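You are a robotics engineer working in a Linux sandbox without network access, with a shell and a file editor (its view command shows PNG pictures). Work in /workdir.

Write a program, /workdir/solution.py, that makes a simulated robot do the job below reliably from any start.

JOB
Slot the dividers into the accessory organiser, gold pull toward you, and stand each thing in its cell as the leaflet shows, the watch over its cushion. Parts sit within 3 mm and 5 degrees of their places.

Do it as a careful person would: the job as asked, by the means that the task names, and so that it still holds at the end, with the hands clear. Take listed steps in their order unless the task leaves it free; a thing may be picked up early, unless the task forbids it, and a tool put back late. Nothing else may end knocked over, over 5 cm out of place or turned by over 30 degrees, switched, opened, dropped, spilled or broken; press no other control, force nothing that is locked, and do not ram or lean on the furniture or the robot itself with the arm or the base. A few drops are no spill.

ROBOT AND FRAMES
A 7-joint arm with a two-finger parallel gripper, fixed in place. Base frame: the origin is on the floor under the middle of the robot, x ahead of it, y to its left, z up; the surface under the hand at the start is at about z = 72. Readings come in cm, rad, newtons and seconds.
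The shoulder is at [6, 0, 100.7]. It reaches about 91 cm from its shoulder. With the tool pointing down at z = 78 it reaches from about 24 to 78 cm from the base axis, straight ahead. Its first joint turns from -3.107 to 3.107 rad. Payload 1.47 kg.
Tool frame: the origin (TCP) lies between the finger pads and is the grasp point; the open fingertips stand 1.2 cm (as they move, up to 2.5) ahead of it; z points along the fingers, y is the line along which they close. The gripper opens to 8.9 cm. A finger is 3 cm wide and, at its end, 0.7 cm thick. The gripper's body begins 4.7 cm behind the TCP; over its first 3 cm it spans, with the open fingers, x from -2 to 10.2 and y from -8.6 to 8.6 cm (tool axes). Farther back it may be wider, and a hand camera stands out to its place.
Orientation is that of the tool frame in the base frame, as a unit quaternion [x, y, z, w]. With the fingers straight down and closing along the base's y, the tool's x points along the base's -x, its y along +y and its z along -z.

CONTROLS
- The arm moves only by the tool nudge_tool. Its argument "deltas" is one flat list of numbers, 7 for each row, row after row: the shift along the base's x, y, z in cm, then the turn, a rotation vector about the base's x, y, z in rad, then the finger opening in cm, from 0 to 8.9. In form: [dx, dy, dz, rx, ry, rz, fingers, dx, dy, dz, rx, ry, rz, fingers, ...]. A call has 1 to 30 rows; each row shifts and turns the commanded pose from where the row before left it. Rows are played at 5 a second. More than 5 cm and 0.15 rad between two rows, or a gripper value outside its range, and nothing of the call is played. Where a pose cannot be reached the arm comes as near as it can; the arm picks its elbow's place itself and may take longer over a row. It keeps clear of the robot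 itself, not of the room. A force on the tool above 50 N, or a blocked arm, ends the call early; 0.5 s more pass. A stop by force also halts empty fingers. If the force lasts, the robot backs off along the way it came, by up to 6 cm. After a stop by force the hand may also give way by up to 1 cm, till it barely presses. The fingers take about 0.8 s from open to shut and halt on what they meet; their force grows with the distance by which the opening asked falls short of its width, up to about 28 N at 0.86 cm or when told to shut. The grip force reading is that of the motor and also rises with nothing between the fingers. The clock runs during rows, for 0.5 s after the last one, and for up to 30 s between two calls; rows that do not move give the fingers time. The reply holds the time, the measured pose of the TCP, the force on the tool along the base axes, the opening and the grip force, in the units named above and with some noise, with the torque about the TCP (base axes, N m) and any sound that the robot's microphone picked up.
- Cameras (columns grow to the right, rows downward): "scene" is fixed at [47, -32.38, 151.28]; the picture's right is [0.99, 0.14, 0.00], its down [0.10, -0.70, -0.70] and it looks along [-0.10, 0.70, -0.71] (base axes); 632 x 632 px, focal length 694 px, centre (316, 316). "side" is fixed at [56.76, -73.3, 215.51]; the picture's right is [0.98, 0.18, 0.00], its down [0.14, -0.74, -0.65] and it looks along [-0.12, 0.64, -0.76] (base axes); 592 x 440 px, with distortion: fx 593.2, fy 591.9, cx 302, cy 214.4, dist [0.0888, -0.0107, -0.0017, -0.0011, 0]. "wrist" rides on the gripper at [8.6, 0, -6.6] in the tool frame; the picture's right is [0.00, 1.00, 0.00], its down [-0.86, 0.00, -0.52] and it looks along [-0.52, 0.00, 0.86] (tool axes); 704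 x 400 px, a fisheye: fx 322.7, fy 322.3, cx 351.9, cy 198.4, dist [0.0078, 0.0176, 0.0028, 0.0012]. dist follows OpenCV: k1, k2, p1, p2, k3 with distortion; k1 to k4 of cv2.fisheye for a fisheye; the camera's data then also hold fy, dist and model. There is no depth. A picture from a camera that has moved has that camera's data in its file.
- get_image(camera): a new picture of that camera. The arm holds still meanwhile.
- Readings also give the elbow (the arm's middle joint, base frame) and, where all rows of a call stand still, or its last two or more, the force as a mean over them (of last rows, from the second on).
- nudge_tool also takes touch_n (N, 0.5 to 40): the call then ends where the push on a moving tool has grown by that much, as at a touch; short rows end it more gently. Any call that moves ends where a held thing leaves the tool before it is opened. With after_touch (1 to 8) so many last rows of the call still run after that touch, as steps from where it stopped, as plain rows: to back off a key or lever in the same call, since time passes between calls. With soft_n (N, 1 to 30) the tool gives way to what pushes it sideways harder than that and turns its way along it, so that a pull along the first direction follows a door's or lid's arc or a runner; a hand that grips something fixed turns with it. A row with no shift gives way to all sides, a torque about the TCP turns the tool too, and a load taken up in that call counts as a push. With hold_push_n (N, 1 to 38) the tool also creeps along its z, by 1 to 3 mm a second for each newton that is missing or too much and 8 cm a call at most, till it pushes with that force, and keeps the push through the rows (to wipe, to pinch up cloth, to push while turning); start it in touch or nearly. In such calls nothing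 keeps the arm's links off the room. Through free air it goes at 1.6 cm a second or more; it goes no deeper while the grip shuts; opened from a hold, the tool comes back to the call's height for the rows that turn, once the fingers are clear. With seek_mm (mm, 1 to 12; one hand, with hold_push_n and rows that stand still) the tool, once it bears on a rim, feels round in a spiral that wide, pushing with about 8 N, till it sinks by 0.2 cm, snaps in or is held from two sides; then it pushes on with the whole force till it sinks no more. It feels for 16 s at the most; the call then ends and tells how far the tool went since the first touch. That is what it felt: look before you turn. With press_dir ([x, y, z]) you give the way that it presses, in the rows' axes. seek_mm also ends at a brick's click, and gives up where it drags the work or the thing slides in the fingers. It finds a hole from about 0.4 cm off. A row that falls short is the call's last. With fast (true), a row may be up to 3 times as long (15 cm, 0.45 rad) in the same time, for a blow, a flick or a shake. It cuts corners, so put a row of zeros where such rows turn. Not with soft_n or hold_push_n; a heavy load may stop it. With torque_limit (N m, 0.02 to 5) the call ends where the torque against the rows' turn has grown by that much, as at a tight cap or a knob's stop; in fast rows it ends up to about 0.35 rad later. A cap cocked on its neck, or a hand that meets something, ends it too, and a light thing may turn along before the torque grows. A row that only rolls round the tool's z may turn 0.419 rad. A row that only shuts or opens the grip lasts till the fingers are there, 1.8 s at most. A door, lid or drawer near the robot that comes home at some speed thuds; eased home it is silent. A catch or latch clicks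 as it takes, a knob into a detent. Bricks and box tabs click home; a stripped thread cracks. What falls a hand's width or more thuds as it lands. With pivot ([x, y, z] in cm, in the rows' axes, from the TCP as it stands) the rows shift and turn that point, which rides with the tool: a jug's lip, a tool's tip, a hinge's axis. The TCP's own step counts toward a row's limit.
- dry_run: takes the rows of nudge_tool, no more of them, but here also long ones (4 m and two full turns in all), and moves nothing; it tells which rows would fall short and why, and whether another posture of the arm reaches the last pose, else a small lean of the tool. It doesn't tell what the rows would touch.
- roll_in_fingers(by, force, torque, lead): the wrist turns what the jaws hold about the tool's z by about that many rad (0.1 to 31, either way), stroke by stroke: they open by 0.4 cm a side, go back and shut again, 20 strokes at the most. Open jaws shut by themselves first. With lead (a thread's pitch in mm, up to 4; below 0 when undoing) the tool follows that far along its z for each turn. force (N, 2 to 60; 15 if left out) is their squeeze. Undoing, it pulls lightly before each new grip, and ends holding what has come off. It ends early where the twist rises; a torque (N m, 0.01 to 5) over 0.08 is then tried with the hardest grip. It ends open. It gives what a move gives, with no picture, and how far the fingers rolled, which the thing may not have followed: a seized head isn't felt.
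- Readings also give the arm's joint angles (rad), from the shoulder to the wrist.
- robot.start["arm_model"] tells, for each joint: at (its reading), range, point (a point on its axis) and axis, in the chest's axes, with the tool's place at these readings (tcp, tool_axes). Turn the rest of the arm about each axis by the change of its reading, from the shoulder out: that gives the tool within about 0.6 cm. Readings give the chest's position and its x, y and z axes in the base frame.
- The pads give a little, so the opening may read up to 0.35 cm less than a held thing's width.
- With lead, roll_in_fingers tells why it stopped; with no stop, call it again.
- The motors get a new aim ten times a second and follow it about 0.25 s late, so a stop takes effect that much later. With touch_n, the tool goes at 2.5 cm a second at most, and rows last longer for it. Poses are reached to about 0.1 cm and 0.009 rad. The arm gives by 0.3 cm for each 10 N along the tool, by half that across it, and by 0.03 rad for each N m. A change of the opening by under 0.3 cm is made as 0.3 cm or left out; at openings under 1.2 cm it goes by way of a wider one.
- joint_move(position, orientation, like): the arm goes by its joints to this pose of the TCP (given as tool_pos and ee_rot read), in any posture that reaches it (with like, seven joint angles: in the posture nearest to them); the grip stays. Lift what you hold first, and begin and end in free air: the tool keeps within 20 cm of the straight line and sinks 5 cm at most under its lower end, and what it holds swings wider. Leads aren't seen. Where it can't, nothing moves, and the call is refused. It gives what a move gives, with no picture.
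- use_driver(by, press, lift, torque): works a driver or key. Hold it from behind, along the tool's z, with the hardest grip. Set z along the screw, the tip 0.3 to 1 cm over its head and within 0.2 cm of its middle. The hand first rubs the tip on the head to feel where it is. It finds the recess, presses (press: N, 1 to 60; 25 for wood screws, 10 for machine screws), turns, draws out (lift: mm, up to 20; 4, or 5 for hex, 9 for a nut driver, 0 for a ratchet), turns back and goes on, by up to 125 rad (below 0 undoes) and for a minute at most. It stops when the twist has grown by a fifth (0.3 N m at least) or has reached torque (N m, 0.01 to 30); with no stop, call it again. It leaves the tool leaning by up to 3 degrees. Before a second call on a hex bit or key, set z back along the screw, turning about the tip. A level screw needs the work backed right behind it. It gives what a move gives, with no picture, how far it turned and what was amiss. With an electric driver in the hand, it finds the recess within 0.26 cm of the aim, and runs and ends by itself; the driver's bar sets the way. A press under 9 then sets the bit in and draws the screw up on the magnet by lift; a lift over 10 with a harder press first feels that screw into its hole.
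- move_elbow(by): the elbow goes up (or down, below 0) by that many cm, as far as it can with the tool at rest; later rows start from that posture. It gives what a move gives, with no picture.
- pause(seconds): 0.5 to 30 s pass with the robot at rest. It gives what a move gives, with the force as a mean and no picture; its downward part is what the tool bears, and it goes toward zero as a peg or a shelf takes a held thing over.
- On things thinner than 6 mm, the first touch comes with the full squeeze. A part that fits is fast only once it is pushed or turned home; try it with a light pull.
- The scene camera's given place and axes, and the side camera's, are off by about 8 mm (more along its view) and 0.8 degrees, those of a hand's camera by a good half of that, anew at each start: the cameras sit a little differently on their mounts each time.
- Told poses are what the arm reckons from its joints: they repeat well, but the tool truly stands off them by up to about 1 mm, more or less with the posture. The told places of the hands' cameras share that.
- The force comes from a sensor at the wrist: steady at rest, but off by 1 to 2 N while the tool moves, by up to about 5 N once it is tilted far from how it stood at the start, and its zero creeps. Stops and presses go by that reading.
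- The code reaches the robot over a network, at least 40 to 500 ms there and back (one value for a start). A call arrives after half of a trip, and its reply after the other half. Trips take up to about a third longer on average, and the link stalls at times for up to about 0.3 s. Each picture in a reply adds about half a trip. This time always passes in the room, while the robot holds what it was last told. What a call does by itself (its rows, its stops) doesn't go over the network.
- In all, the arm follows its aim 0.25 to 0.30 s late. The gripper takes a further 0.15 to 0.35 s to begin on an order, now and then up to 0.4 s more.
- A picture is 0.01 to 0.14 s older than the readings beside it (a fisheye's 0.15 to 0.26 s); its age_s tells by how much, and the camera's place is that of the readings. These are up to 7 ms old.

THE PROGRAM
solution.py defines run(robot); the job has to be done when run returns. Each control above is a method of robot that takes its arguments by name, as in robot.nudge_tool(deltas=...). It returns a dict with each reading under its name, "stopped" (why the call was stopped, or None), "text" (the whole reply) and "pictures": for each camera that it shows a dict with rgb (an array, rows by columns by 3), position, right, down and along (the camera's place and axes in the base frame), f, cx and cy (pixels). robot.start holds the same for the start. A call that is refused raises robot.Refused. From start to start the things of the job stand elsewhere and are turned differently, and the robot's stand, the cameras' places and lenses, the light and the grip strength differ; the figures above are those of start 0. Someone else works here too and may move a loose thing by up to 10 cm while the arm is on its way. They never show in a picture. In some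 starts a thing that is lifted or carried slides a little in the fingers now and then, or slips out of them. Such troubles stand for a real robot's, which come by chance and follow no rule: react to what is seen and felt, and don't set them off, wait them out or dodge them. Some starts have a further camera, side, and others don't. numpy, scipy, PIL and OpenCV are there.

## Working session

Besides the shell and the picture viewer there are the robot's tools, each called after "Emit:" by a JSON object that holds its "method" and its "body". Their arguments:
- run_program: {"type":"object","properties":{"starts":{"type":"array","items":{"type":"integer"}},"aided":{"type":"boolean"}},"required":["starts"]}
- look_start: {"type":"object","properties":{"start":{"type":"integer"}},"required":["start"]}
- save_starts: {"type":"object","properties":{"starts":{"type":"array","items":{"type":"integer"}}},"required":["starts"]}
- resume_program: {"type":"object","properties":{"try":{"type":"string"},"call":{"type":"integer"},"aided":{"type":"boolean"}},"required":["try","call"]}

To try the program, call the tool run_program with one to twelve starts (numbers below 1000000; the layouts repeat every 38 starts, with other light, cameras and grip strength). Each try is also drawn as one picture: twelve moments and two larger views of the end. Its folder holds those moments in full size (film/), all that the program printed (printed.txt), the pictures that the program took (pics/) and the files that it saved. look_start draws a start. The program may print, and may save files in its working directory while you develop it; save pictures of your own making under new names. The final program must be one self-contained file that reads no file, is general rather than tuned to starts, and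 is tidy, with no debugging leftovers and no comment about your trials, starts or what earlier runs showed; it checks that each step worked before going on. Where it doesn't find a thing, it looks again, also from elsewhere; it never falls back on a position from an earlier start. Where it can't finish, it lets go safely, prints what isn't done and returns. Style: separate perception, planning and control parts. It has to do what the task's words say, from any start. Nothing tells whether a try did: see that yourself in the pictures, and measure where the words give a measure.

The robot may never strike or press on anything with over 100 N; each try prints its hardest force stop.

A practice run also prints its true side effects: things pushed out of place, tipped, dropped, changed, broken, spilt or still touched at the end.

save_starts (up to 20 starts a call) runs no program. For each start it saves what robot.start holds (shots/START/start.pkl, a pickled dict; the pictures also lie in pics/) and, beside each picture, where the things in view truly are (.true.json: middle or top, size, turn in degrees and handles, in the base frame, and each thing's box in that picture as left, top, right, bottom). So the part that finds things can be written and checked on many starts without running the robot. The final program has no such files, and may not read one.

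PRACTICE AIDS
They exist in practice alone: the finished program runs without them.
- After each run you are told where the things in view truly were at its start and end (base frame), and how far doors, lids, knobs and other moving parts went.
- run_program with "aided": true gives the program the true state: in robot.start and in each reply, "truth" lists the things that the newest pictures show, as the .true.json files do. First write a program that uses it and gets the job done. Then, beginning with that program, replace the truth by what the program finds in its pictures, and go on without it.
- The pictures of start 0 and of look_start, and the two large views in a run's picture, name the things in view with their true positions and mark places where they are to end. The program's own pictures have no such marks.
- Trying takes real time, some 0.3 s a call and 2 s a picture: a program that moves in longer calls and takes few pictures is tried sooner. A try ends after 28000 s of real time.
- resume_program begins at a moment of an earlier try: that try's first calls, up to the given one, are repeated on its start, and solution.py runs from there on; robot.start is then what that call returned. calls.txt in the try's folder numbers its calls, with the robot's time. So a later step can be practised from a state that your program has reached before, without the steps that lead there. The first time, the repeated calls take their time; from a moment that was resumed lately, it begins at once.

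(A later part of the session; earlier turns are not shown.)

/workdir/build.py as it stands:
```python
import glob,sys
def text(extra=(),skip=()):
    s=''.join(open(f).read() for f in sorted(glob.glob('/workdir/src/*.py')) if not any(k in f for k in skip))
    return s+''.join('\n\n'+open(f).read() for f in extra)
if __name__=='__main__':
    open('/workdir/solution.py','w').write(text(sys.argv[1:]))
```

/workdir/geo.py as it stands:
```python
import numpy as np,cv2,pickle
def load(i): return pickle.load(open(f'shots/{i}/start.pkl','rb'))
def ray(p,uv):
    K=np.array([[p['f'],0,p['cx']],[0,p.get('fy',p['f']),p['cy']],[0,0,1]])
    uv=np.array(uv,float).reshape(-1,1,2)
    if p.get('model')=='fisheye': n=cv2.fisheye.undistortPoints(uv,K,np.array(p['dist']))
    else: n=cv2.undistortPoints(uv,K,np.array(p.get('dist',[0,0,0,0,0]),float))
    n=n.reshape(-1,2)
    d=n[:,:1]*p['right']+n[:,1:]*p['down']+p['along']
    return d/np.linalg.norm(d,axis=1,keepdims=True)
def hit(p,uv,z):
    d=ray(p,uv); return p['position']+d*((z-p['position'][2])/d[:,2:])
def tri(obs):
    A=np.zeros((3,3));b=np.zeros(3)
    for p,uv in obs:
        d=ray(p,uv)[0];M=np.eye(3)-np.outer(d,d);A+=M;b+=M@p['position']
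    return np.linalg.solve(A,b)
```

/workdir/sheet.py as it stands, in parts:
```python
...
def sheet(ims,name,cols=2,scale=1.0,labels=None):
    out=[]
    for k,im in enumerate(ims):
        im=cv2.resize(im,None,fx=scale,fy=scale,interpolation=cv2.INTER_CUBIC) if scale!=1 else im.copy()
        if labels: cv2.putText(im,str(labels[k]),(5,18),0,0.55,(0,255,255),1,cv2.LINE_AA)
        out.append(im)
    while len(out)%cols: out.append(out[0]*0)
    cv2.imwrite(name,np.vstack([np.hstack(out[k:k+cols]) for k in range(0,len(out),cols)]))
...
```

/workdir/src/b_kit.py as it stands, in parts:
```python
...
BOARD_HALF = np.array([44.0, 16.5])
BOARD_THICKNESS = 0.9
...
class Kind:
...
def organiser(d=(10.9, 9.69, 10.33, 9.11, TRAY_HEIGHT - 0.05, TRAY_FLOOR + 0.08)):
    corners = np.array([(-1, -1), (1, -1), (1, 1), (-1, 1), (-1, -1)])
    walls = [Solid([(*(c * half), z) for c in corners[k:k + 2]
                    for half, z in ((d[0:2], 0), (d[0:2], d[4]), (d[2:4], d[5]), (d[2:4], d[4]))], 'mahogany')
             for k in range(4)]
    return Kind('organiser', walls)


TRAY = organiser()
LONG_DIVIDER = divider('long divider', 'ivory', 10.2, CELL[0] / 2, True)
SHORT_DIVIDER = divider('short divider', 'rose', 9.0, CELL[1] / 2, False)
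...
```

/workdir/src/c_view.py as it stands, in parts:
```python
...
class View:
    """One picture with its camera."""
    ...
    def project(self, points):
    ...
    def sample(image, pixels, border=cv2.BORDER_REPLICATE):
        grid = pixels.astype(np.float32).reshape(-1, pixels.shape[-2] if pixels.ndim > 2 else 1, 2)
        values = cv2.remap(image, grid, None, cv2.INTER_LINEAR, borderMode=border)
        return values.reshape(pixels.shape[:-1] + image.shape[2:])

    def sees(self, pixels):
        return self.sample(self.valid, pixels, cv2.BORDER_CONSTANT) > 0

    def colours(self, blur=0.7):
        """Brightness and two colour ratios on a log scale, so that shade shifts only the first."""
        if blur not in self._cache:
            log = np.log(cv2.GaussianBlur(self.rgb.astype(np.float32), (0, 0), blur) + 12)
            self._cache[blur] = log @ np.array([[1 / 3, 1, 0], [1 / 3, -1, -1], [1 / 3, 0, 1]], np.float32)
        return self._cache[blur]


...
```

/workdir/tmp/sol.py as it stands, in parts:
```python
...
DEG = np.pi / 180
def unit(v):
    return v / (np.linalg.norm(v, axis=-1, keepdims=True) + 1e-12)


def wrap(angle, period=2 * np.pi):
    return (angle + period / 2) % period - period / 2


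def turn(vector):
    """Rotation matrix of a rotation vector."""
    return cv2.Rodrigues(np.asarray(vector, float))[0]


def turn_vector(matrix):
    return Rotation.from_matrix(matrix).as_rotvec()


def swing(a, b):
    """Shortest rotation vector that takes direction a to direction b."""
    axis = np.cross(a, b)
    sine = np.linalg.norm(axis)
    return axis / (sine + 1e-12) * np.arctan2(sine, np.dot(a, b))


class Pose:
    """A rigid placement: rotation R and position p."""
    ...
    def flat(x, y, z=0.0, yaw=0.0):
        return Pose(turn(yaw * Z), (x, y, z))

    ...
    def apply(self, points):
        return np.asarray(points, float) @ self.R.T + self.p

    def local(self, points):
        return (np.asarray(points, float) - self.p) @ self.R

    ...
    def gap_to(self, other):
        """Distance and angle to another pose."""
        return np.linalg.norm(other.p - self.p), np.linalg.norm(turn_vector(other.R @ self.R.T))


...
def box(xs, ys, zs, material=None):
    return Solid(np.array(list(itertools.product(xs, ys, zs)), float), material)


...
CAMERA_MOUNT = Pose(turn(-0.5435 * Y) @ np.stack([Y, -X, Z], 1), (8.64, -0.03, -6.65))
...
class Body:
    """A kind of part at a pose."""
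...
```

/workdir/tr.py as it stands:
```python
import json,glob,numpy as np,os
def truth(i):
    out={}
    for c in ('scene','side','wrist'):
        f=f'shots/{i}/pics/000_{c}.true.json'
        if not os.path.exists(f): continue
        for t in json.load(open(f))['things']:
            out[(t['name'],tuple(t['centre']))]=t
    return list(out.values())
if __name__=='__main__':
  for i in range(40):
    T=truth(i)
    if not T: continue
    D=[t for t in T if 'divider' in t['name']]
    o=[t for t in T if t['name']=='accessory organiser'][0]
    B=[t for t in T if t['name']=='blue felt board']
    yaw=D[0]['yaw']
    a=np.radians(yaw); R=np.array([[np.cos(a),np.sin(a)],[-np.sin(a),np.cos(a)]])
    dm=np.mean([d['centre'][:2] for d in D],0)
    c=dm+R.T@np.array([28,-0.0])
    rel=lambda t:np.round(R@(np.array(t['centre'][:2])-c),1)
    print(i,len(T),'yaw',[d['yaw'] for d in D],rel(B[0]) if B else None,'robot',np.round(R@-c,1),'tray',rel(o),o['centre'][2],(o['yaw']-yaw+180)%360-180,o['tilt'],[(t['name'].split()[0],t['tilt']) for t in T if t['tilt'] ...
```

View /workdir/start0/pics/000_scene.png

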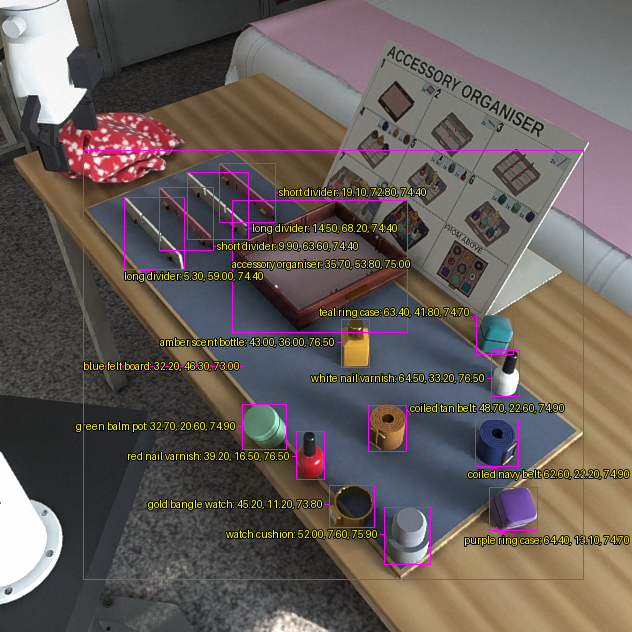

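```bash
cd /workdir; cat sheet.py; python3 - <<'E'
from geo import *
from sheet import sheet
import pprint
s=load(0)
pprint.pprint({k:v for k,v in s.items() if k not in('pictures',)})
for k,p in s['pictures'].items(): print(k,{a:b for a,b in p.items() if a!='rgb'})
E
cat shots/0/pics/000_scene.true.json | head -c 3000; ls runs/007_start14
```

```text
import pickle,sys,numpy as np,cv2
def sheet(ims,name,cols=2,scale=1.0,labels=None):
    out=[]
    for k,im in enumerate(ims):
        im=cv2.resize(im,None,fx=scale,fy=scale,interpolation=cv2.INTER_CUBIC) if scale!=1 else im.copy()
        if labels: cv2.putText(im,str(labels[k]),(5,18),0,0.55,(0,255,255),1,cv2.LINE_AA)
        out.append(im)
    while len(out)%cols: out.append(out[0]*0)
    cv2.imwrite(name,np.vstack([np.hstack(out[k:k+cols]) for k in range(0,len(out),cols)]))
if __name__=='__main__':
    S=pickle.load(open(sys.argv[1],'rb')); idx=eval(sys.argv[2])
    sheet([np.ascontiguousarray(list(S[i][1]['pictures'].values())[0]['rgb'][:,:,::-1]) for i in idx],sys.argv[5] if len(sys.argv)>5 else 'tmp/a.png',int(sys.argv[3]),float(sys.argv[4]),[f'{i} {S[i][0]}' for i in idx])
{'arm_model': {'at': [1.5523,
                      -0.24644,
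                      0.02496,
                      2.09823,
                      0.00559,
                      1.28997,
                      -1.56713],
               'axis': [[0.0, 0.0, 1.0],
                        [-0.9998, 0.0185, 0.0],
                        [-0.0045, -0.2439, 0.9698],
                        [-1.0, -0.0057, -0.0061],
                        [-0.0038, 0.9607, -0.2774],
                        [-1.0, -0.0042, -0.0007],
                        [0.0007, -0.0003, -1.0]],
               'point': [[6.0, 0.0, 0.0],
                         [6.0, 0.0, 0.0],
                         [5.87, -7.15, 28.42],
                         [5.83, -2.05, 29.7],
                         [5.64, 33.0, 27.64],
                         [5.64, 33.0, 27.64],
                         [5.62, 40.6, 17.94]],
               'range': [[-3.05433, 3.05433],
                         [-2.02458, 2.05949],
                         [-3.05433, 3.05433],
                         [-0.05236, 3.15905],
                         [-3.05433, 3.05433],
                         [-1.65806, 3.10669],
                         [-3.05433, 3.05433]],
               'slides': [False, False, False, False, False, False, False],
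               'tcp': [5.63, 40.59, 2.96],
               'tool_axes': [[-1.0, -0.0006, -0.0007],
                             [-0.0006, 1.0, -0.0003],
                             [0.0007, -0.0003, -1.0]]},
 'chest axes': [[1.0, 0.0004, 0.0], [-0.0004, 1.0, 0.0], [0.0, 0.0, 1.0]],
 'chest position': [-0.0, 0.01, 100.7],
 'contact_force': [0.0, 0.0, 0.0],
 'ee_rot': [-0.001, 1.0, 0.0, 0.0],
 'elbow': [5.8, -2.1, 130.4],
 'finger_force': 0.1,
 'joint angles': [1.552, -0.246, 0.024, 2.098, 0.005, 1.29, -1.567],
 'moment': [0.0, 0.0, 0.0],
 'stopped': None,
 'text': 'time: 0.0\n'
         'tool_pos: [5.58, 40.59, 103.66]\n'
         'ee_rot: [-0.001, 1.0, 0.0, 0.0]\n'
         'contact_force: [0.0, 0.0, 0.0]\n'
         'moment: [0.0, 0.0, 0.0]\n'
         'width: 8.87\n'
         'finger_force: 0.1\n'
         'joint angles: [1.552, -0.246, 0.024, 2.098, 0.005, 1.29, -1.567]\n'
         'elbow: [5.8, -2.1, 130.4]\n'
         'chest position: [-0.0, 0.01, 100.7]\n'
         'chest axes: [[1.0, 0.0004, 0.0], [-0.0004, 1.0, 0.0], [0.0, 0.0, '
         '1.0]]',
 'time': 0.0,
 'tool_pos': [5.58, 40.59, 103.66],
 'width': 8.87}
scene {'position': array([ 47.  , -32.38, 151.28]), 'right': array([0.9896, 0.1438, 0.    ]), 'down': array([ 0.1021, -0.7024, -0.7044]), 'along': array([-0.1013,  0.6971, -0.7098]), 'f': 693.7, 'cx': 316.0, 'cy': 316.0, 'age_s': 0.015}
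wrist {'position': array([ -3.14,  40.57, 110.31]), 'right': array([-9.e-04,  1.e+00,  3.e-04]), 'down': array([8.555e-01, 6.000e-04, 5.179e-01]), 'along': array([ 5.179e-01,  8.000e-04, -8.555e-01]), 'f': 322.7, 'cx': 351.9, 'cy': 198.4, 'fy': 322.3, 'dist': array([0.0078, 0.0176, 0.0028, 0.0012]), 'model': 'fisheye', 'age_s': 0.208}
side {'position': array([ 56.76, -73.3 , 215.51]), 'right': array([0.9832, 0.1827, 0.    ]), 'down': array([ 0.1382, -0.7435, -0.6543]), 'along': array([-0.1196,  0.6432, -0.7563]), 'f': 593.2, 'cx': 302.0, 'cy': 214.4, 'fy': 591.9, 'dist': array([ 0.0888, -0.0107, -0.0017, -0.0011,  0.    ]), 'model': 'radial', 'age_s': 0.025}
{"time_s": 0.0, "things": [{"name": "accessory organiser", "centre": [35.7, 53.8, 75.0], "size": [21.8, 20.7, 4.3], "yaw": 44.0, "tilt": 0, "foot_top_z": [72.9, 77.2], "box": [232, 200, 407, 332]}, {"name": "long divider", "centre": [5.3, 59.0, 74.4], "size": [20.4, 0.4, 3.0], "yaw": -45.0, "tilt": 0, "foot_top_z": [72.9, 75.9], "box": [124, 197, 184, 269]}, {"name": "short divider", "centre": [9.9, 63.6, 74.4], "size": [18.0, 0.4, 3.0], "yaw": -45.0, "tilt": 0, "foot_top_z": [72.9, 75.9], "box": [159, 187, 213, 250]}, {"name": "long divider", "centre": [14.5, 68.2, 74.4], "size": [20.4, 0.4, 3.0], "yaw": -45.0, "tilt": 0, "foot_top_z": [72.9, 75.9], "box": [187, 172, 248, 239]}, {"name": "short divider", "centre": [19.1, 72.8, 74.4], "size": [18.0, 0.4, 3.0], "yaw": -45.0, "tilt": 0, "foot_top_z": [72.9, 75.9], "box": [219, 163, 275, 222]}, {"name": "coiled tan belt", "centre": [48.7, 22.6, 74.9], "size": [5.0, 5.0, 4.0], "yaw": -124.0, "tilt": 0, "foot_top_z": [72.9, 76.9], "box": [368, 405, 406, 451]}, {"name": "amber scent bottle", "centre": [43.0, 36.0, 76.5], "size": [3.8, 3.8, 7.2], "yaw": 10.0, "tilt": 0, "foot_top_z":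 [72.9, 80.1], "box": [341, 319, 369, 367]}, {"name": "coiled navy belt", "centre": [62.6, 22.2, 74.9], "size": [5.0, 5.0, 4.0], "yaw": -40.0, "tilt": 0, "foot_top_z": [72.9, 76.9], "box": [475, 419, 518, 466]}, {"name": "red nail varnish", "centre": [39.2, 16.5, 76.5], "size": [3.6, 3.6, 7.2], "yaw": 7.0, "tilt": 0, "foot_top_z": [72.9, 80.1], "box": [296, 431, 324, 479]}, {"name": "watch cushion", "centre": [52.0, 7.6, 75.9], "size": [5.1, 5.1, 6.0], "yaw": 62.0, "tilt": 0, "foot_top_z": [72.9, 78.9], "box": [384, 507, 430, 564]}, {"name": "white nail varnish", "centre": [64.5, 33.2, 76.5], "size": [3.6, 3.6, 7.2], "yaw": 161.0, "tilt": 0, "foot_top_z": [72.9, 80.1], "box": [491, 350, 519, 396]}, {"name": "purple ring case", "centre": [64.4, 13.1, 74.7], "size": [4.0, 4.0, 4.6], "yaw": -159.0, "tilt": 18, "foot_top_z": [71.9, 77.5], "box": [489, 487, 537, 530]}, {"name": "green balm pot", "centre": [32.7, 20.6, 74.9], "size": [4.7, 4.7, 4.6], "yaw": 86.0, "tilt": 21, "foot_top_z": [71.5, 78.2], "box": [242, 404, 286, 449]}, {"name": "teal ring case", "centre": [63.4, 41.8, 74.7], "size": [4.0, 4.0, 4.6], "yaw": 5.0, "tilt": 12, "foot_top_z": [71.9, 77.6], "box": [476, 315, 513, 354]}, {"name": "gold bangle watch", "centre": [45.2, 11.2, 73.8], "size": [4.9, 5.4, 1.8], "yaw": -54.0, "tilt": 0, "foot_top_z": [72.9, 74.7], "box": [329, 485, 374, 527]}, {"name": "blue felt board", "centre": [32.2, 46.3, 73.0], "size": [88.0, 33.0, 2.0], "yaw": -45.0, "tilt": 0, "foot_top_z": [72.0, 74.0], "box": [83, 150, 583, 579]}]}calls.txt
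film
film.png
pics
printed.txt
shots.pkl
solution.py
```

```bash
cd /workdir; cat > src/e_find.py <<'E'


class Plan:
    """A square grid of spots on a level plane."""

    def __init__(self, frame, half, pitch):
        self.frame, self.pitch = frame, pitch
        self.xs, self.ys = (np.arange(-h, h + pitch / 2, pitch) for h in half)
        self.local = np.stack(np.meshgrid(self.xs, self.ys, 0.0), -1)[:, :, 0]

    def points(self, height=0.0):
        return self.frame.apply(self.local + height * Z)

    def look_up(self, view, image, height=0.0):
        """An image's values at the spots, and which of them the view shows."""
        pixels = view.project(self.points(height))
        return view.sample(image, pixels), view.sees(pixels)

    def stamp(self, half, yaw, radius):
        """A turned rectangle as a mask with this grid's pitch."""
        steps = np.arange(-int(radius / self.pitch), int(radius / self.pitch) + 1) * self.pitch
        spots = np.stack(np.meshgrid(steps, steps), -1) @ turn(yaw * Z)[:2, :2]
        return np.clip((half - np.abs(spots)).min(-1) / self.pitch + 0.5, 0, 1).astype(np.float32)


def find_board(views, shoulder, table_height):
    """The felt board: a blue oblong amid wood. Its +y side is the one away from the robot."""
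    plan = Plan(Pose(p=(*shoulder[:2], table_height + BOARD_THICKNESS)), (120, 120), 1.0)
    blue, seen = np.zeros((2, *plan.local.shape[:2]), np.float32)
    within_reach = np.linalg.norm(plan.local, axis=2) < 90
    for view in views:
        colour, shown = plan.look_up(view, view.colours(1.0))
        blueness = colour[..., 2] - colour[..., 1]
        if (shown & within_reach).sum() > 500:
            low, high = np.percentile(blueness[shown & within_reach], (10, 90))
            blue += shown * np.tanh(3 * (blueness - (low + high) / 2) / (high - low + 0.1))
            seen += shown
    blue /= np.maximum(seen, 1)
    best = Body(BOARD, plan.frame, -1.0)
    for yaw in np.arange(0, 180, 1.5) * DEG:
        inner, edge, outer = (plan.stamp(BOARD_HALF + grow, yaw, 53) for grow in (-4.0, -0.5, 3.0))
        kernel = inner / inner.sum() + (edge - inner) / (edge - inner).sum() - 2 * (outer - edge) / (outer - edge).sum()
        match = cv2.filter2D(blue, -1, kernel / 4, borderType=cv2.BORDER_CONSTANT) * within_reach
        if match.max() > best.score:
            centre = plan.points()[np.unravel_index(match.argmax(), match.shape)]
            away = turn(yaw * Z)[:, 1] @ (centre - shoulder) > 0
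            best = Body(BOARD, Pose.flat(*centre, yaw if away else yaw - np.pi), float(match.max()))
    return best
E
python3 - <<'E'
import re
s=open('/workdir/src/b_kit.py').read()
s=s.replace("TRAY = organiser()\n","BOARD = Kind('board', [box((-BOARD_HALF[0], BOARD_HALF[0]), (-BOARD_HALF[1], BOARD_HALF[1]), (-BOARD_THICKNESS, 0))])\nTRAY = organiser()\n")
open('/workdir/src/b_kit.py','w').write(s)
E
cat > t4.py <<'E'
from dev import *
from geo import load
from tr import truth
for i in range(40):
    s=load(i);T=truth(i);b=[t for t in T if t['name']=='blue felt board']
    D=[t for t in T if 'divider' in t['name']]
    yaw=D[0]['yaw']*DEG; c=np.mean([d['centre'][:2] for d in D],0)+28*np.array([np.cos(yaw),np.sin(yaw)])
    if b: c=np.array(b[0]['centre'][:2])
    out=[]
    for cams in (['scene'],['scene','side'],['side']):
        t=time.time()
        B=find_board([View(s['pictures'][k]) for k in cams],np.array([6,0,100.7]),72)
        out.append(f"{B.score:.2f} {B.pose.local([*c,73])[:2].round(1)} {wrap(B.pose.yaw-yaw)/DEG:5.1f}")
    print(i,' | '.join(out),round(time.time()-t,1))
E
python3 t4.py
```

```text
0 0.52 [ 0.6 -0.4]   0.0 | 0.51 [0.7 1. ]   1.5 | 0.58 [0.7 1. ]   1.5 0.6
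1 0.58 [1.3 2.4]   0.0 | 0.51 [-0.1  2.4]   0.0 | 0.48 [-0.8  1.7]   0.0 0.6
2 0.55 [-0.8  0.3]   0.0 | 0.56 [-0.8  0.3]   0.0 | 0.56 [-1.6 -0.4]   0.0 0.6
3 0.50 [ 1.2 -1.2]   1.5 | 0.52 [-0.8 -0.4]   0.0 | 0.61 [-2.3 -0.4]   0.0 0.6
4 0.47 [-2.3 -2.1]   0.0 | 0.46 [-0.8 -0.7]   0.0 | 0.65 [-0.8  0.7]   0.0 0.6
5 0.60 [-0.8 -2.4]   0.0 | 0.46 [-0.9 -1. ]   1.5 | 0.59 [-0.8  0.4]   0.0 0.6
6 0.51 [-2.1  0.1]   0.5 | 0.53 [-2.1  0. ]  -1.0 | 0.58 [-2.1 -1. ]  -1.0 0.6
7 0.58 [-3.7  1. ]   0.0 | 0.40 [-3.7 -0.5]  -1.5 | 0.48 [-0.1 -2.5]   0.0 0.7
8 0.64 [-1.9 -0.5]   0.0 | 0.58 [-0.9 -0.5]   0.0 | 0.55 [ 0.1 -0.5]   1.5 0.6
9 0.59 [1.  0.5]   0.0 | 0.53 [-0.  -0.5]   0.0 | 0.50 [-0.  -0.5]   0.0 0.6
10 0.61 [-2.6  0.5]   0.5 | 0.51 [-1.6  0.4]   0.5 | 0.51 [ 1.4 -0.6]  -1.0 0.7
11 0.57 [-1.7 -1. ]  -0.5 | 0.54 [-0.8 -0.9]   1.0 | 0.57 [ 0.2 -0.9]   1.0 0.6
12 0.51 [0.8 1.1]   0.0 | 0.44 [1.5 0.4]   0.0 | 0.45 [-0.6 -0.4]   0.0 0.7
13 0.57 [ 0.6 -0.5]   0.0 | 0.55 [-0.4 -0.5]   0.0 | 0.57 [-1.4 -0.5]   0.0 0.6
14 0.58 [ 1.4 -1.1]  -1.5 | 0.45 [ 0.7 -0.4]  -1.5 | 0.51 [-1.4  0.3]   0.0 0.7
15 0.59 [ 3.5 -0.4]   0.0 | 0.60 [-0.7 -0.4]   0.0 | 0.67 [-0.   0.3]   0.0 0.6
16 0.57 [-1.   1.5]   0.0 | 0.57 [-1.   1.5]   0.0 | 0.58 [-1.   0.5]   0.0 0.6
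17 0.48 [ 2.  -1.4]  -1.5 | 0.48 [ 0.  -0.5]  -1.5 | 0.55 [-1.  -0.5]   0.0 0.6
18 0.55 [2.  1.6]  -1.5 | 0.53 [1.  0.5]   0.0 | 0.62 [0.  0.5]   0.0 0.6
19 0.55 [1.  0.1]   0.0 | 0.57 [-0.4  0.1]   0.0 | 0.59 [-0.4  0.1]   0.0 0.6
20 0.54 [-0.4  0.1]  -0.5 | 0.53 [-1.4 -0.9]  -0.5 | 0.55 [-1.4 -0.9]  -0.5 0.6
21 0.61 [-2.  -0.8]   1.0 | 0.62 [-0.5 -0.8]   1.0 | 0.61 [-0.5 -0.8]   1.0 0.6
22 0.49 [-1.7 -1.8]   0.0 | 0.48 [-1.  -1.1]   0.0 | 0.52 [-0.3 -0.4]   0.0 0.6
23 0.49 [-0.   1.1]  -1.5 | 0.44 [-0.   1.1]  -1.5 | 0.46 [-0.1  2.5]  -1.5 0.6
24 0.60 [-0.  -0.5]   0.0 | 0.55 [-1.  -0.5]   0.0 | 0.51 [-1.  -0.5]  -1.5 0.6
25 0.60 [-0.4 -0. ]  -1.0 | 0.55 [-0.4 -0. ]  -1.0 | 0.55 [-1.1 -0.7]  -1.0 0.7
26 0.55 [ 1.  -0.5]   0.0 | 0.57 [ 1.  -0.5]   0.0 | 0.59 [-0.  -1.5]   0.0 0.6
27 0.50 [-0.  -0.5]   0.0 | 0.41 [0.  0.5]   0.0 | 0.43 [-1.   1.5]   1.5 0.6
28 0.59 [ 1.6 -0.5]   0.0 | 0.55 [ 0.2 -0.5]   0.0 | 0.55 [-0.5  0.2]   0.0 0.7
29 0.55 [-0.  -0.5]   0.0 | 0.53 [-0.  -0.5]   0.0 | 0.49 [-0.  -0.5]   0.0 0.6
30 0.57 [ 1.3 -1.1]   0.0 | 0.56 [ 0.6 -0.4]   0.0 | 0.56 [-0.8 -0.4]   0.0 0.6
31 0.57 [0.  0.5]   0.0 | 0.59 [-1.   0.5]   0.0 | 0.60 [-1.   0.5]   0.0 0.7
32 0.58 [ 1.1 -0.3]  -1.5 | 0.44 [-1.1  0.3]  -1.5 | 0.55 [-2.5  1.8]   0.0 0.6
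33 0.58 [-0.1 -0.4]   0.0 | 0.59 [-0.1 -0.4]   0.0 | 0.57 [-0.1 -0.4]   0.0 0.7
34 0.59 [-0.1 -0.7]   0.0 | 0.59 [-0.8  0. ]   0.0 | 0.60 [-0.8  0. ]   0.0 0.7
35 0.53 [0.  0.5]   0.0 | 0.58 [0.  0.5]   0.0 | 0.62 [-0.  -0.5]   0.0 0.6
36 0.55 [-0.9 -0.6]   0.0 | 0.59 [-0.9 -0.6]   0.0 | 0.59 [-0.9 -0.6]   0.0 0.7
37 0.59 [0.6 3.3]   1.0 | 0.46 [-0.9  0.4]  -0.5 | 0.69 [-1.5 -0.3]  -0.5 0.7
38 0.54 [ 1.3 -1.1]   0.0 | 0.50 [-0.1 -1.1]   0.0 | 0.51 [-0.8 -0.4]   0.0 0.6
39 0.51 [-2.3  0. ]   0.0 | 0.46 [-0.1  0.7]   0.0 | 0.59 [-0.1  2.1]   0.0 0.6
```

```bash
cd /workdir; cat > src/g_reach.py <<'E'


# ======================================================================================
# Planning
# ======================================================================================

def pointing_down(heading):
    """Tool orientation with the fingers straight down and the camera on the heading's side."""
    return turn(heading * Z) @ np.diag([1.0, -1, -1])


def lean_and_heading(R):
    lean = swing(-Z, R[:, 2])
    upright = turn(-lean) @ R
    return lean, np.arctan2(upright[1, 0], upright[0, 0])


class Kinematics:
    """Which tool poses the arm reaches with its elbow up, and the straight ways between them."""

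    def __init__(self, start):
        model = start['arm_model']
        chest = Pose(np.array(start['chest axes']).T, start['chest position'])
        self.zero = np.array(model['at'])
        self.axes, self.points = np.array(model['axis']) @ chest.R.T, chest.apply(model['point'])
        self.tool = chest @ Pose(np.array(model['tool_axes']).T, model['tcp'])
        self.shoulder = self.points[1]
        self.low, self.high = (np.array(model['range']) + (0.2, -0.2)).T
        self.high[3], self.low[5] = 2.6, 0.3  # keep off the stretched elbow and the straight wrist

    def bearing(self, point):
        return np.arctan2(point[1] - self.shoulder[1], point[0] - self.shoulder[0])

    def forward(self, joints):
        R, p = np.tile(np.eye(3), (len(joints), 1, 1)), np.zeros((len(joints), 3))
        axes, points = [], []
        for axis, point, angle in zip(self.axes, self.points, (joints - self.zero).T):
            axes.append(R @ axis)
            points.append(R @ point + p)
            R = R @ Rotation.from_rotvec(np.outer(angle, axis)).as_matrix()
            p = points[-1] - R @ point
        return R @ self.tool.R, R @ self.tool.p + p, np.stack(axes, 1), np.stack(points, 1)

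    def solve(self, poses):
        """Joint angles for tool poses, and which of the poses are reached."""
        goal_R, goal_p = np.array([q.R for q in poses]), np.array([q.p for q in poses])
        joints = np.tile([0, 0, 0, 1.5, 0, 1.4, 0.0], (len(poses), 1))
        joints[:, 0] = self.bearing((goal_p - 20 * goal_R[:, :, 2]).T)
        joints[:, 6] = wrap(joints[:, 0] - np.arctan2(goal_R[:, 1, 0] + goal_R[:, 0, 1], goal_R[:, 0, 0] - goal_R[:, 1, 1]))
        free = [0, 1, 3, 4, 5, 6]
        for _ in range(16):
            R, p, axes, points = self.forward(joints)
            error = np.hstack([(goal_p - p) / 30, Rotation.from_matrix(goal_R @ R.transpose(0, 2, 1)).as_rotvec()])
            slope = np.concatenate([np.cross(axes, p[:, None] - points) / 30, axes], 2)[:, free]
            step = np.linalg.solve(slope @ slope.transpose(0, 2, 1) + 2e-3 * np.eye(6), slope @ error[..., None])[..., 0]
            joints[:, free] += step / np.maximum(np.abs(step).max(1, keepdims=True) / 0.4, 1)
        joints[:, 6] = wrap(joints[:, 6])
        off_base = np.linalg.norm(goal_p[:, :2] - self.shoulder[:2], axis=1) > 20
        return joints, (np.abs(error).max(1) < 3e-3) & off_base & np.all((joints > self.low) & (joints < self.high), 1)

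    def reaches(self, poses):
        return self.solve(poses)[1]

    def line(self, a, b, step=4.5, angle=0.14):
        """Poses from a on to b, turning the way that keeps the last joint within its range."""
        (lean_a, heading_a), (lean_b, heading_b) = lean_and_heading(a.R), lean_and_heading(b.R)
        spin = wrap(heading_b - heading_a)
        if abs(spin) > 0.3:
            bearing_a, bearing_b = self.bearing(a.p - 20 * a.R[:, 2]), self.bearing(b.p - 20 * b.R[:, 2])
            spin = wrap(bearing_b - bearing_a) - wrap(bearing_b - heading_b) + wrap(bearing_a - heading_a)
        count = int(np.ceil(max(np.linalg.norm(b.p - a.p) / step, np.hypot(spin, np.linalg.norm(lean_b - lean_a)) / angle, 1)))
        while True:
            poses = [Pose(turn(lean_a + t * (lean_b - lean_a)) @ pointing_down(heading_a + t * spin), a.p + t * (b.p - a.p))
                     for t in np.arange(1, count + 1) / count]
            if all(q.gap_to(r)[1] <= angle + 0.005 for q, r in zip([a] + poses, poses)):
                return poses
            count += 1
E
cat > x4.py <<'E'
import pickle
def run(robot):
    K=Kinematics(robot.start)
    st={'r':robot.start}
    def pose(): return Pose(Rotation.from_quat(st['r']['ee_rot']).as_matrix(),st['r']['tool_pos'])
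    def rows(goal,grip=8.9,still=2):
        a=pose();out=[]
        for b in K.line(a,goal):
            out.append([*(b.p-a.p),*turn_vector(b.R@a.R.T),grip]);a=b
        return out+[[0]*6+[grip]]*still
    def go(goal):
        R=rows(goal)
        for k in range(0,len(R),30): st['r']=robot.nudge_tool(deltas=[float(x) for r in R[k:k+30] for x in r])
    B=find_board([View(v) for k,v in robot.start['pictures'].items() if k!='wrist'],K.shoulder,72).pose
    shots=[]
    def aim(eye,heading,pitch):
        R=pointing_down(B.yaw+(90+heading)*DEG)@turn(pitch*DEG*Y)
        p=B.apply([*eye,0])-R@CAMERA_MOUNT.p; p[2]=102
        inward=unit((K.shoulder-p)*[1,1,0])
        c=[Pose(R,p+d*inward) for d in (0,4,-4,8,-8,12,-12,16,20,24,28)]
        ok=K.reaches(c)
        return c[int(np.argmax(ok))] if ok.any() else None
    for eye,h,pitch in [((-30,-8),-45,15),((-20,6),0,20),((-4,-14),-110,0),((2,10),0,25),((14,-16),-130,-10),((22,-8),-60,20),((24,18),0,25),((44,16),-30,20),((46,-10),30,20),((32,-18),130,5),((30,4),100,20),((12,-2),80,10)]:
        g=aim(eye,h,pitch)
        if g is None: print('no',eye);continue
        go(g)
        q,ok=K.solve([g])
        d=pose().gap_to(g)
        if d[0]>0.3 or d[1]>0.02 or abs(st['r']['joint angles'][2])>0.5: print(eye,np.round(d,3),np.round(q[0],2),st['r']['joint angles'])
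        if abs(st['r']['joint angles'][2])>0.5:
            st['r']=robot.move_elbow(by=10);print(' elbow',st['r']['joint angles'],st['r']['time'],np.round(pose().gap_to(g),3))
        im=robot.get_image(camera='wrist')
        shots.append(dict(pic=im['pictures']['wrist'],truth=im.get('truth'),width=st['r']['width']))
    print(st['r']['time'])
    pickle.dump(dict(shots=shots,start=robot.start),open('survey.pkl','wb'))
E
cat > t5.py <<'E'
from dev import *
from geo import load
s=load(0);K=Kinematics(s)
S=pickle.load(open('runs/007_start14/shots.pkl','rb'))
K=Kinematics(load(14))
q=np.array([r['joint angles'] for _,r in S]);R,p,_,_=K.forward(q)
print(np.abs(p-np.array([r['tool_pos'] for _,r in S])).max())
P=[Pose(a,b) for a,b in zip(R,p)]
t=time.time();j,ok=K.solve(P);print(time.time()-t,ok.mean())
print(np.hstack([j,q])[::4])
for pitch in (0,15,30,45,60):
  for z in (76,88,102):
    rs=np.arange(15,95,0.5)
    ok=K.reaches([Pose(pointing_down(0)@turn(pitch*DEG*Y),(6+r,0,z)) for r in rs]);print(pitch,z,rs[ok].min(),rs[ok].max(),len(rs[ok])/2)
E
python3 t5.py; python3 build.py x4.py
```

```text
0.12406265438690944
0.010751008987426758 0.8596491228070176
[[ 1.   -0.18  0.    2.14 -0.    1.18 -2.6   1.46 -0.2  -0.42  2.14 -0.09  1.19 -2.53]
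 [ 1.   -0.18  0.    2.14 -0.    1.18  2.6   1.08 -0.18 -0.07  2.14 -0.02  1.18  2.62]
 [ 1.21 -0.01  0.    2.1  -0.42  1.29  1.64  1.2  -0.01  0.02  2.1  -0.42  1.29  1.64]
 [ 0.98  0.09  0.    2.14  0.    0.92  1.77  1.06  0.09 -0.08  2.14  0.01  0.92  1.76]
 [ 0.98  0.18  0.    2.15 -0.    0.81  0.2   0.97  0.18  0.01  2.15 -0.01  0.81  0.2 ]
 [ 0.91  0.21  0.    2.29 -0.    0.65  0.13  1.09  0.21 -0.18  2.29  0.06  0.65  0.09]
 [ 1.54  0.39  0.    1.91  0.    0.84  2.32  1.32  0.4   0.24  1.91 -0.12  0.85  2.4 ]
 [ 1.44  0.45  0.    1.93 -0.    0.77 -0.13  0.9   0.53  0.6   1.91 -0.4   0.82  0.14]
 [ 0.07  0.24  0.    2.16  0.01  0.75  1.87  0.41  0.25 -0.35  2.15  0.13  0.76  1.78]
 [ 0.48 -0.24  0.    2.73  0.01  0.65 -1.88  0.43 -0.24  0.05  2.73  0.03  0.65 -1.89]
 [ 0.26 -0.32  0.    2.72  0.01  0.74  0.   -0.15 -0.35  0.44  2.72  0.22  0.76 -0.16]
 [-0.09  0.05  0.    2.41  0.    0.69  1.88 -0.69  0.07  0.61  2.41 -0.06  0.69  1.93]
 [ 0.69  0.76  0.    1.33  0.    1.05 -1.87  0.06  1.09  1.1   1.27 -0.95  1.32 -1.43]
 [ 0.67  0.19  0.    2.2  -0.01  0.76  0.02 -0.46  0.48  1.19  2.17 -0.59  0.88  0.43]
 [ 0.28  0.58  0.    1.64  0.    0.92  1.9  -0.15  0.65  0.54  1.63 -0.38  0.97  2.13]]
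0 76 37.5 72.5 35.5
0 88 35.0 71.5 37.0
0 102 22.5 67.0 45.0
15 76 59.0 78.5 20.0
15 88 42.5 78.0 36.0
15 102 32.5 74.5 42.5
30 76 77.5 83.5 6.5
30 88 69.0 83.5 15.0
30 102 42.5 81.0 39.0
45 76 86.5 86.5 0.5
45 88 85.5 87.5 2.5
45 102 76.5 86.0 10.0Traceback (most recent call last):
  File "/workdir/t5.py", line 14, in <module>
    ok=K.reaches([Pose(pointing_down(0)@turn(pitch*DEG*Y),(6+r,0,z)) for r in rs]);print(pitch,z,rs[ok].min(),rs[ok].max(),len(rs[ok])/2)
                                                                                                 ~~~~~~~~~~^^
    return umr_minimum(a, axis, None, out, keepdims, initial, where)
ValueError: zero-size array to reduction operation minimum which has no identity
```

```bash
cd /workdir; python3 - <<'E'
s=open('/workdir/src/g_reach.py').read()
s=s.replace("        self.high[3], self.low[5] = 2.6, 0.3  # keep off the stretched elbow and the straight wrist\n","        self.low[3:6], self.high[4] = (0.7, -1.4, 0.15), 1.4  # keep off the stretched elbow and the straight wrist\n")
open('/workdir/src/g_reach.py','w').write(s)
s=open('/workdir/t5.py').read().replace("for pitch in (0,15,30,45,60)","for pitch in (-30,0,15,30,45)")
open('/workdir/t5.py','w').write(s)
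E
python3 t5.py | tail -15; python3 build.py x4.py
```

```text
-30 76 20.5 58.0 38.0
-30 88 20.5 57.0 37.0
-30 102 20.5 52.5 32.5
0 76 27.0 71.5 45.0
0 88 23.0 70.5 48.0
0 102 20.5 66.0 46.0
15 76 50.0 77.5 28.0
15 88 31.0 77.0 46.5
15 102 20.5 73.5 53.5
30 76 72.5 82.5 10.5
30 88 59.5 82.5 23.5
30 102 23.5 80.0 57.0
45 76 85.0 85.5 1.0
45 88 82.0 86.5 5.0
45 102 37.0 85.5 26.5
```

Emit:
{"method": "run_program", "body": {"starts": [0,4,5,19], "aided": true}}

```text
start 0: the program ran to its end; ended at 46 s after 23 calls; force stops 0; side effects: none; picture: runs/009_start0/film.png
truly, at the start (base frame, cm): accessory organiser middle [35.7, 53.8, 75.0], turned 44.0 degrees; long divider middle [5.3, 59.0, 74.4], turned -45.0 degrees; short divider middle [9.9, 63.6, 74.4], turned -45.0 degrees; long divider middle [14.5, 68.2, 74.4], turned -45.0 degrees; short divider middle [19.1, 72.8, 74.4], turned -45.0 degrees; coiled tan belt middle [48.7, 22.6, 74.9], turned -124.0 degrees; amber scent bottle middle [43.0, 36.0, 76.5], turned 10.0 degrees; coiled navy belt middle [62.6, 22.2, 74.9], turned -40.0 degrees; red nail varnish middle [39.2, 16.5, 76.5], turned 7.0 degrees; watch cushion middle [52.0, 7.6, 75.9], turned 62.0 degrees; white nail varnish middle [64.5, 33.2, 76.5], turned 161.0 degrees; purple ring case middle [64.4, 13.1, 74.7], turned -159.0 degrees; green balm pot middle [32.7, 20.6, 74.9], turned 86.0 degrees; teal ring case middle [63.4, 41.8, 74.7], turned 5.0 degrees; gold bangle watch middle [45.2, 11.2, 73.8], turned -54.0 degrees; blue felt board middle [32.2, 46.3, 73.0], turned -45.0 degrees
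truly, at the end (base frame, cm): accessory organiser middle [35.7, 53.8, 75.0], turned 44.0 degrees; long divider middle [5.3, 59.0, 74.4], turned -45.0 degrees; short divider middle [9.9, 63.6, 74.4], turned -45.0 degrees; long divider middle [14.5, 68.2, 74.4], turned -45.0 degrees; short divider middle [19.1, 72.8, 74.4], turned -45.0 degrees; coiled tan belt middle [48.7, 22.6, 74.9], turned -124.0 degrees; amber scent bottle middle [43.0, 36.0, 76.5], turned 10.0 degrees; coiled navy belt middle [62.6, 22.2, 74.9], turned -40.0 degrees; red nail varnish middle [39.2, 16.5, 76.5], turned 7.0 degrees; watch cushion middle [52.0, 7.6, 75.9], turned 62.0 degrees; white nail varnish middle [64.5, 33.2, 76.5], turned 161.0 degrees; purple ring case middle [64.4, 13.1, 74.7], turned -159.0 degrees; green balm pot middle [32.7, 20.6, 74.9], turned 86.0 degrees; teal ring case middle [63.4, 41.8, 74.7], turned 5.0 degrees; gold bangle watch middle [45.2, 11.2, 73.8], turned -54.0 degrees; blue felt board middle [32.2, 46.3, 73.0], turned -45.0 degrees
(44, 16) [0.132 0.006] [ 0.4   0.42  0.    1.44 -0.05  0.93  0.14] [0.798, 0.461, -0.513, 1.452, 0.246, 0.934, -0.033]
 elbow [0.482, 0.417, -0.101, 1.457, 0.01, 0.918, 0.101] 35.8 [0.144 0.005]
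no (32, -18)
45.6

start 4: the program ran to its end; ended at 56 s after 28 calls; force stops 0; side effects: none; picture: runs/009_start4/film.png
truly, at the start (base frame, cm): accessory organiser middle [26.6, 43.5, 75.0], turned -130.0 degrees; long divider middle [-1.8, 59.0, 74.4], turned -45.0 degrees; short divider middle [2.8, 63.6, 74.4], turned -45.0 degrees; long divider middle [7.4, 68.2, 74.4], turned -45.0 degrees; short divider middle [12.0, 72.8, 74.4], turned -45.0 degrees; coiled tan belt middle [57.3, 37.1, 74.9], turned 151.0 degrees; amber scent bottle middle [54.3, 49.6, 73.9], turned 56.0 degrees; coiled navy belt middle [44.5, 38.2, 74.9], turned 105.0 degrees; red nail varnish middle [39.1, 27.5, 76.5], turned 88.0 degrees; watch cushion middle [45.0, 7.7, 75.9], turned 114.0 degrees; white nail varnish middle [61.4, 23.2, 76.5], turned 51.0 degrees; purple ring case middle [56.3, 11.9, 74.7], turned 124.0 degrees; green balm pot middle [49.7, 29.4, 75.2], turned 94.0 degrees; teal ring case middle [54.2, 20.1, 75.2], turned 142.0 degrees; gold bangle watch middle [36.5, 14.6, 73.8], turned -154.0 degrees
truly, at the end (base frame, cm): accessory organiser middle [26.6, 43.5, 75.0], turned -130.0 degrees; long divider middle [-1.8, 59.0, 74.4], turned -45.0 degrees; short divider middle [2.8, 63.6, 74.4], turned -45.0 degrees; long divider middle [7.4, 68.2, 74.4], turned -45.0 degrees; short divider middle [12.0, 72.8, 74.4], turned -45.0 degrees; coiled tan belt middle [57.3, 37.1, 74.9], turned 151.0 degrees; amber scent bottle middle [54.3, 49.6, 73.9], turned 56.0 degrees; coiled navy belt middle [44.5, 38.2, 74.9], turned 105.0 degrees; red nail varnish middle [39.1, 27.5, 76.5], turned 88.0 degrees; watch cushion middle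 [45.0, 7.7, 75.9], turned 114.0 degrees; white nail varnish middle [61.4, 23.2, 76.5], turned 51.0 degrees; purple ring case middle [56.3, 11.9, 74.7], turned 124.0 degrees; green balm pot middle [49.7, 29.4, 75.2], turned 94.0 degrees; teal ring case middle [54.2, 20.1, 75.2], turned 142.0 degrees; gold bangle watch middle [36.5, 14.6, 73.8], turned -154.0 degrees; blue felt board middle [25.1, 46.3, 73.0], turned -45.0 degrees
(-30, -8) [0.095 0.003] [ 1.88  0.68  0.    0.93 -0.25  1.61  1.88] [1.611, 0.742, 0.56, 0.904, -0.604, 1.691, 2.028]
 elbow [1.728, 0.703, 0.307, 0.915, -0.442, 1.648, 1.965] 7.8 [0.097 0.003]
(44, 16) [0.047 0.003] [ 0.43  0.23  0.    1.72 -0.07  0.85  0.2 ] [0.899, 0.258, -0.532, 1.723, 0.11, 0.848, 0.082]
 elbow [0.899, 0.258, -0.531, 1.723, 0.11, 0.848, 0.082] 38.0 [0.032 0.003]
(46, -10) [0.086 0.002] [-0.15 -0.17  0.    2.11  0.38  1.19 -1.6 ] [0.723, -0.262, -0.791, 2.129, 0.171, 1.129, -1.433]
 elbow [0.723, -0.262, -0.791, 2.129, 0.171, 1.129, -1.433] 42.8 [0.078 0.004]
(32, -18) [0.076 0.004] [ 0.24 -0.22  0.    2.11  0.03  1.34 -2.82] [1.005, -0.295, -0.677, 2.107, -0.152, 1.351, -2.658]
 elbow [0.543, -0.232, -0.272, 2.11, -0.035, 1.339, -2.766] 49.1 [0.098 0.002]
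55.2

start 5: the program ran to its end; ended at 45 s after 24 calls; force stops 0; side effects: none; picture: runs/009_start5/film.png
truly, at the start (base frame, cm): accessory organiser middle [38.3, 56.9, 75.0], turned 148.0 degrees; long divider middle [8.8, 62.6, 74.4], turned -45.0 degrees; short divider middle [13.4, 67.2, 74.4], turned -45.0 degrees; long divider middle [18.0, 71.8, 74.4], turned -45.0 degrees; short divider middle [22.6, 76.4, 74.4], turned -45.0 degrees; coiled tan belt middle [57.5, 19.0, 74.9], turned -9.0 degrees; amber scent bottle middle [37.5, 30.6, 76.5], turned -31.0 degrees; coiled navy belt middle [45.7, 19.0, 74.9], turned -81.0 degrees; red nail varnish middle [68.9, 28.8, 76.5], turned 172.0 degrees; watch cushion middle [47.1, 33.8, 75.9], turned -57.0 degrees; white nail varnish middle [57.3, 29.2, 76.5], turned -123.0 degrees; purple ring case middle [68.5, 50.0, 74.3], turned -25.0 degrees; green balm pot middle [53.6, 37.4, 75.2], turned -45.0 degrees; teal ring case middle [56.9, 5.2, 74.7], turned 162.0 degrees; gold bangle watch middle [72.3, 15.2, 72.9], turned -65.0 degrees; blue felt board middle [35.7, 49.9, 73.0], turned -45.0 degrees
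truly, at the end (base frame, cm): accessory organiser middle [38.3, 56.9, 75.0], turned 148.0 degrees; long divider middle [8.8, 62.6, 74.4], turned -45.0 degrees; short divider middle [13.4, 67.2, 74.4], turned -45.0 degrees; long divider middle [18.0, 71.8, 74.4], turned -45.0 degrees; short divider middle [22.6, 76.4, 74.4], turned -45.0 degrees; coiled tan belt middle [57.5, 19.0, 74.9], turned -9.0 degrees; amber scent bottle middle [37.5, 30.6, 76.5], turned -31.0 degrees; coiled navy belt middle [45.7, 19.0, 74.9], turned -81.0 degrees; red nail varnish middle [68.9, 28.8, 76.5], turned 172.0 degrees; watch cushion middle [47.1, 33.8, 75.9], turned -57.0 degrees; white nail varnish middle [57.3, 29.2, 76.5], turned -123.0 degrees; purple ring case middle [68.5, 50.0, 74.3], turned -25.0 degrees; green balm pot middle [53.6, 37.4, 75.2], turned -45.0 degrees; teal ring case middle [56.9, 5.2, 74.7], turned 162.0 degrees; gold bangle watch middle [72.3, 15.2, 72.9], turned -65.0 degrees; blue felt board middle [35.7, 49.9, 73.0], turned -45.0 degrees
44.9

start 19: the program ran to its end; ended at 49 s after 25 calls; force stops 0; side effects: none; picture: runs/009_start19/film.png
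truly, at the start (base frame, cm): accessory organiser middle [44.7, 48.3, 75.0], turned -132.0 degrees; long divider middle [10.9, 60.0, 74.4], turned -45.0 degrees; short divider middle [15.5, 64.7, 74.4], turned -45.0 degrees; long divider middle [20.0, 69.3, 74.4], turned -45.0 degrees; short divider middle [24.6, 73.9, 74.4], turned -45.0 degrees; coiled tan belt middle [65.6, 22.3, 74.9], turned 25.0 degrees; amber scent bottle middle [75.1, 43.2, 75.6], turned -144.0 degrees; coiled navy belt middle [42.5, 25.7, 74.9], turned -45.0 degrees; red nail varnish middle [71.7, 27.0, 76.5], turned -82.0 degrees; watch cushion middle [54.2, 11.1, 75.9], turned 0.0 degrees; white nail varnish middle [74.8, 12.9, 73.5], turned -141.0 degrees; purple ring case middle [69.9, 4.5, 74.3], turned -142.0 degrees; green balm pot middle [63.2, 41.1, 75.2], turned -55.0 degrees; teal ring case middle [81.1, 39.3, 74.3], turned -158.0 degrees; gold bangle watch middle [49.6, 18.5, 73.8], turned 77.0 degrees; blue felt board middle [37.8, 47.4, 73.0], turned -45.0 degrees
truly, at the end (base frame, cm): accessory organiser middle [44.7, 48.3, 75.0], turned -132.0 degrees; long divider middle [10.9, 60.0, 74.4], turned -45.0 degrees; short divider middle [15.5, 64.7, 74.4], turned -45.0 degrees; long divider middle [20.0, 69.3, 74.4], turned -45.0 degrees; short divider middle [24.6, 73.9, 74.4], turned -45.0 degrees; coiled tan belt middle [65.6, 22.3, 74.9], turned 25.0 degrees; amber scent bottle middle [75.1, 43.2, 75.6], turned -144.0 degrees; coiled navy belt middle [42.5, 25.7, 74.9], turned -45.0 degrees; red nail varnish middle [71.7, 27.0, 76.5], turned -82.0 degrees; watch cushion middle [54.2, 11.1, 75.9], turned 0.0 degrees; white nail varnish middle [74.8, 12.9, 73.5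], turned -141.0 degrees; purple ring case middle [69.9, 4.5, 74.3], turned -142.0 degrees; green balm pot middle [63.2, 41.1, 75.2], turned -55.0 degrees; teal ring case middle [81.1, 39.3, 74.3], turned -158.0 degrees; gold bangle watch middle [49.6, 18.5, 73.8], turned 77.0 degrees; blue felt board middle [37.8, 47.4, 73.0], turned -45.0 degrees
(-20, 6) [0.106 0.005] [ 1.34  0.33  0.    1.57 -0.22  0.96  0.66] [0.899, 0.374, 0.538, 1.555, -0.449, 1.007, 0.785]
 elbow [0.899, 0.374, 0.538, 1.557, -0.449, 1.007, 0.785] 10.6 [0.106 0.005]
48.4
```

```bash
ls /workdir/runs
```

```text
002_start1
005_start2
006_start2
007_start14
008_start2
009_start0
009_start19
009_start4
009_start5
```

```bash
cd /workdir; cat > v1.py <<'E'
from dev import *
S=pickle.load(open(sys.argv[1]+'/survey.pkl','rb'))
sheet([np.ascontiguousarray(s['pic']['rgb'][:,:,::-1]) for s in S['shots']],'tmp/a.png',3,0.75,list(range(20)))
E
python3 v1.py runs/009_start4; cat runs/009_start4/calls.txt | head -30
```

```text
1 6.4 s nudge_tool
2 7.8 s move_elbow
3 8.2 s get_image
4 11.0 s nudge_tool
5 11.4 s get_image
6 15.8 s nudge_tool
7 16.2 s get_image
8 20.8 s nudge_tool
9 21.2 s get_image
10 26.1 s nudge_tool
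11 26.5 s get_image
12 30.1 s nudge_tool
13 30.5 s get_image
14 33.7 s nudge_tool
15 34.1 s get_image
16 36.7 s nudge_tool
17 38.0 s move_elbow
18 38.4 s get_image
19 41.6 s nudge_tool
20 42.8 s move_elbow
21 43.2 s get_image
22 47.3 s nudge_tool
23 49.1 s move_elbow
24 49.5 s get_image
25 52.1 s nudge_tool
26 52.6 s get_image
27 55.2 s nudge_tool
28 55.7 s get_image
```

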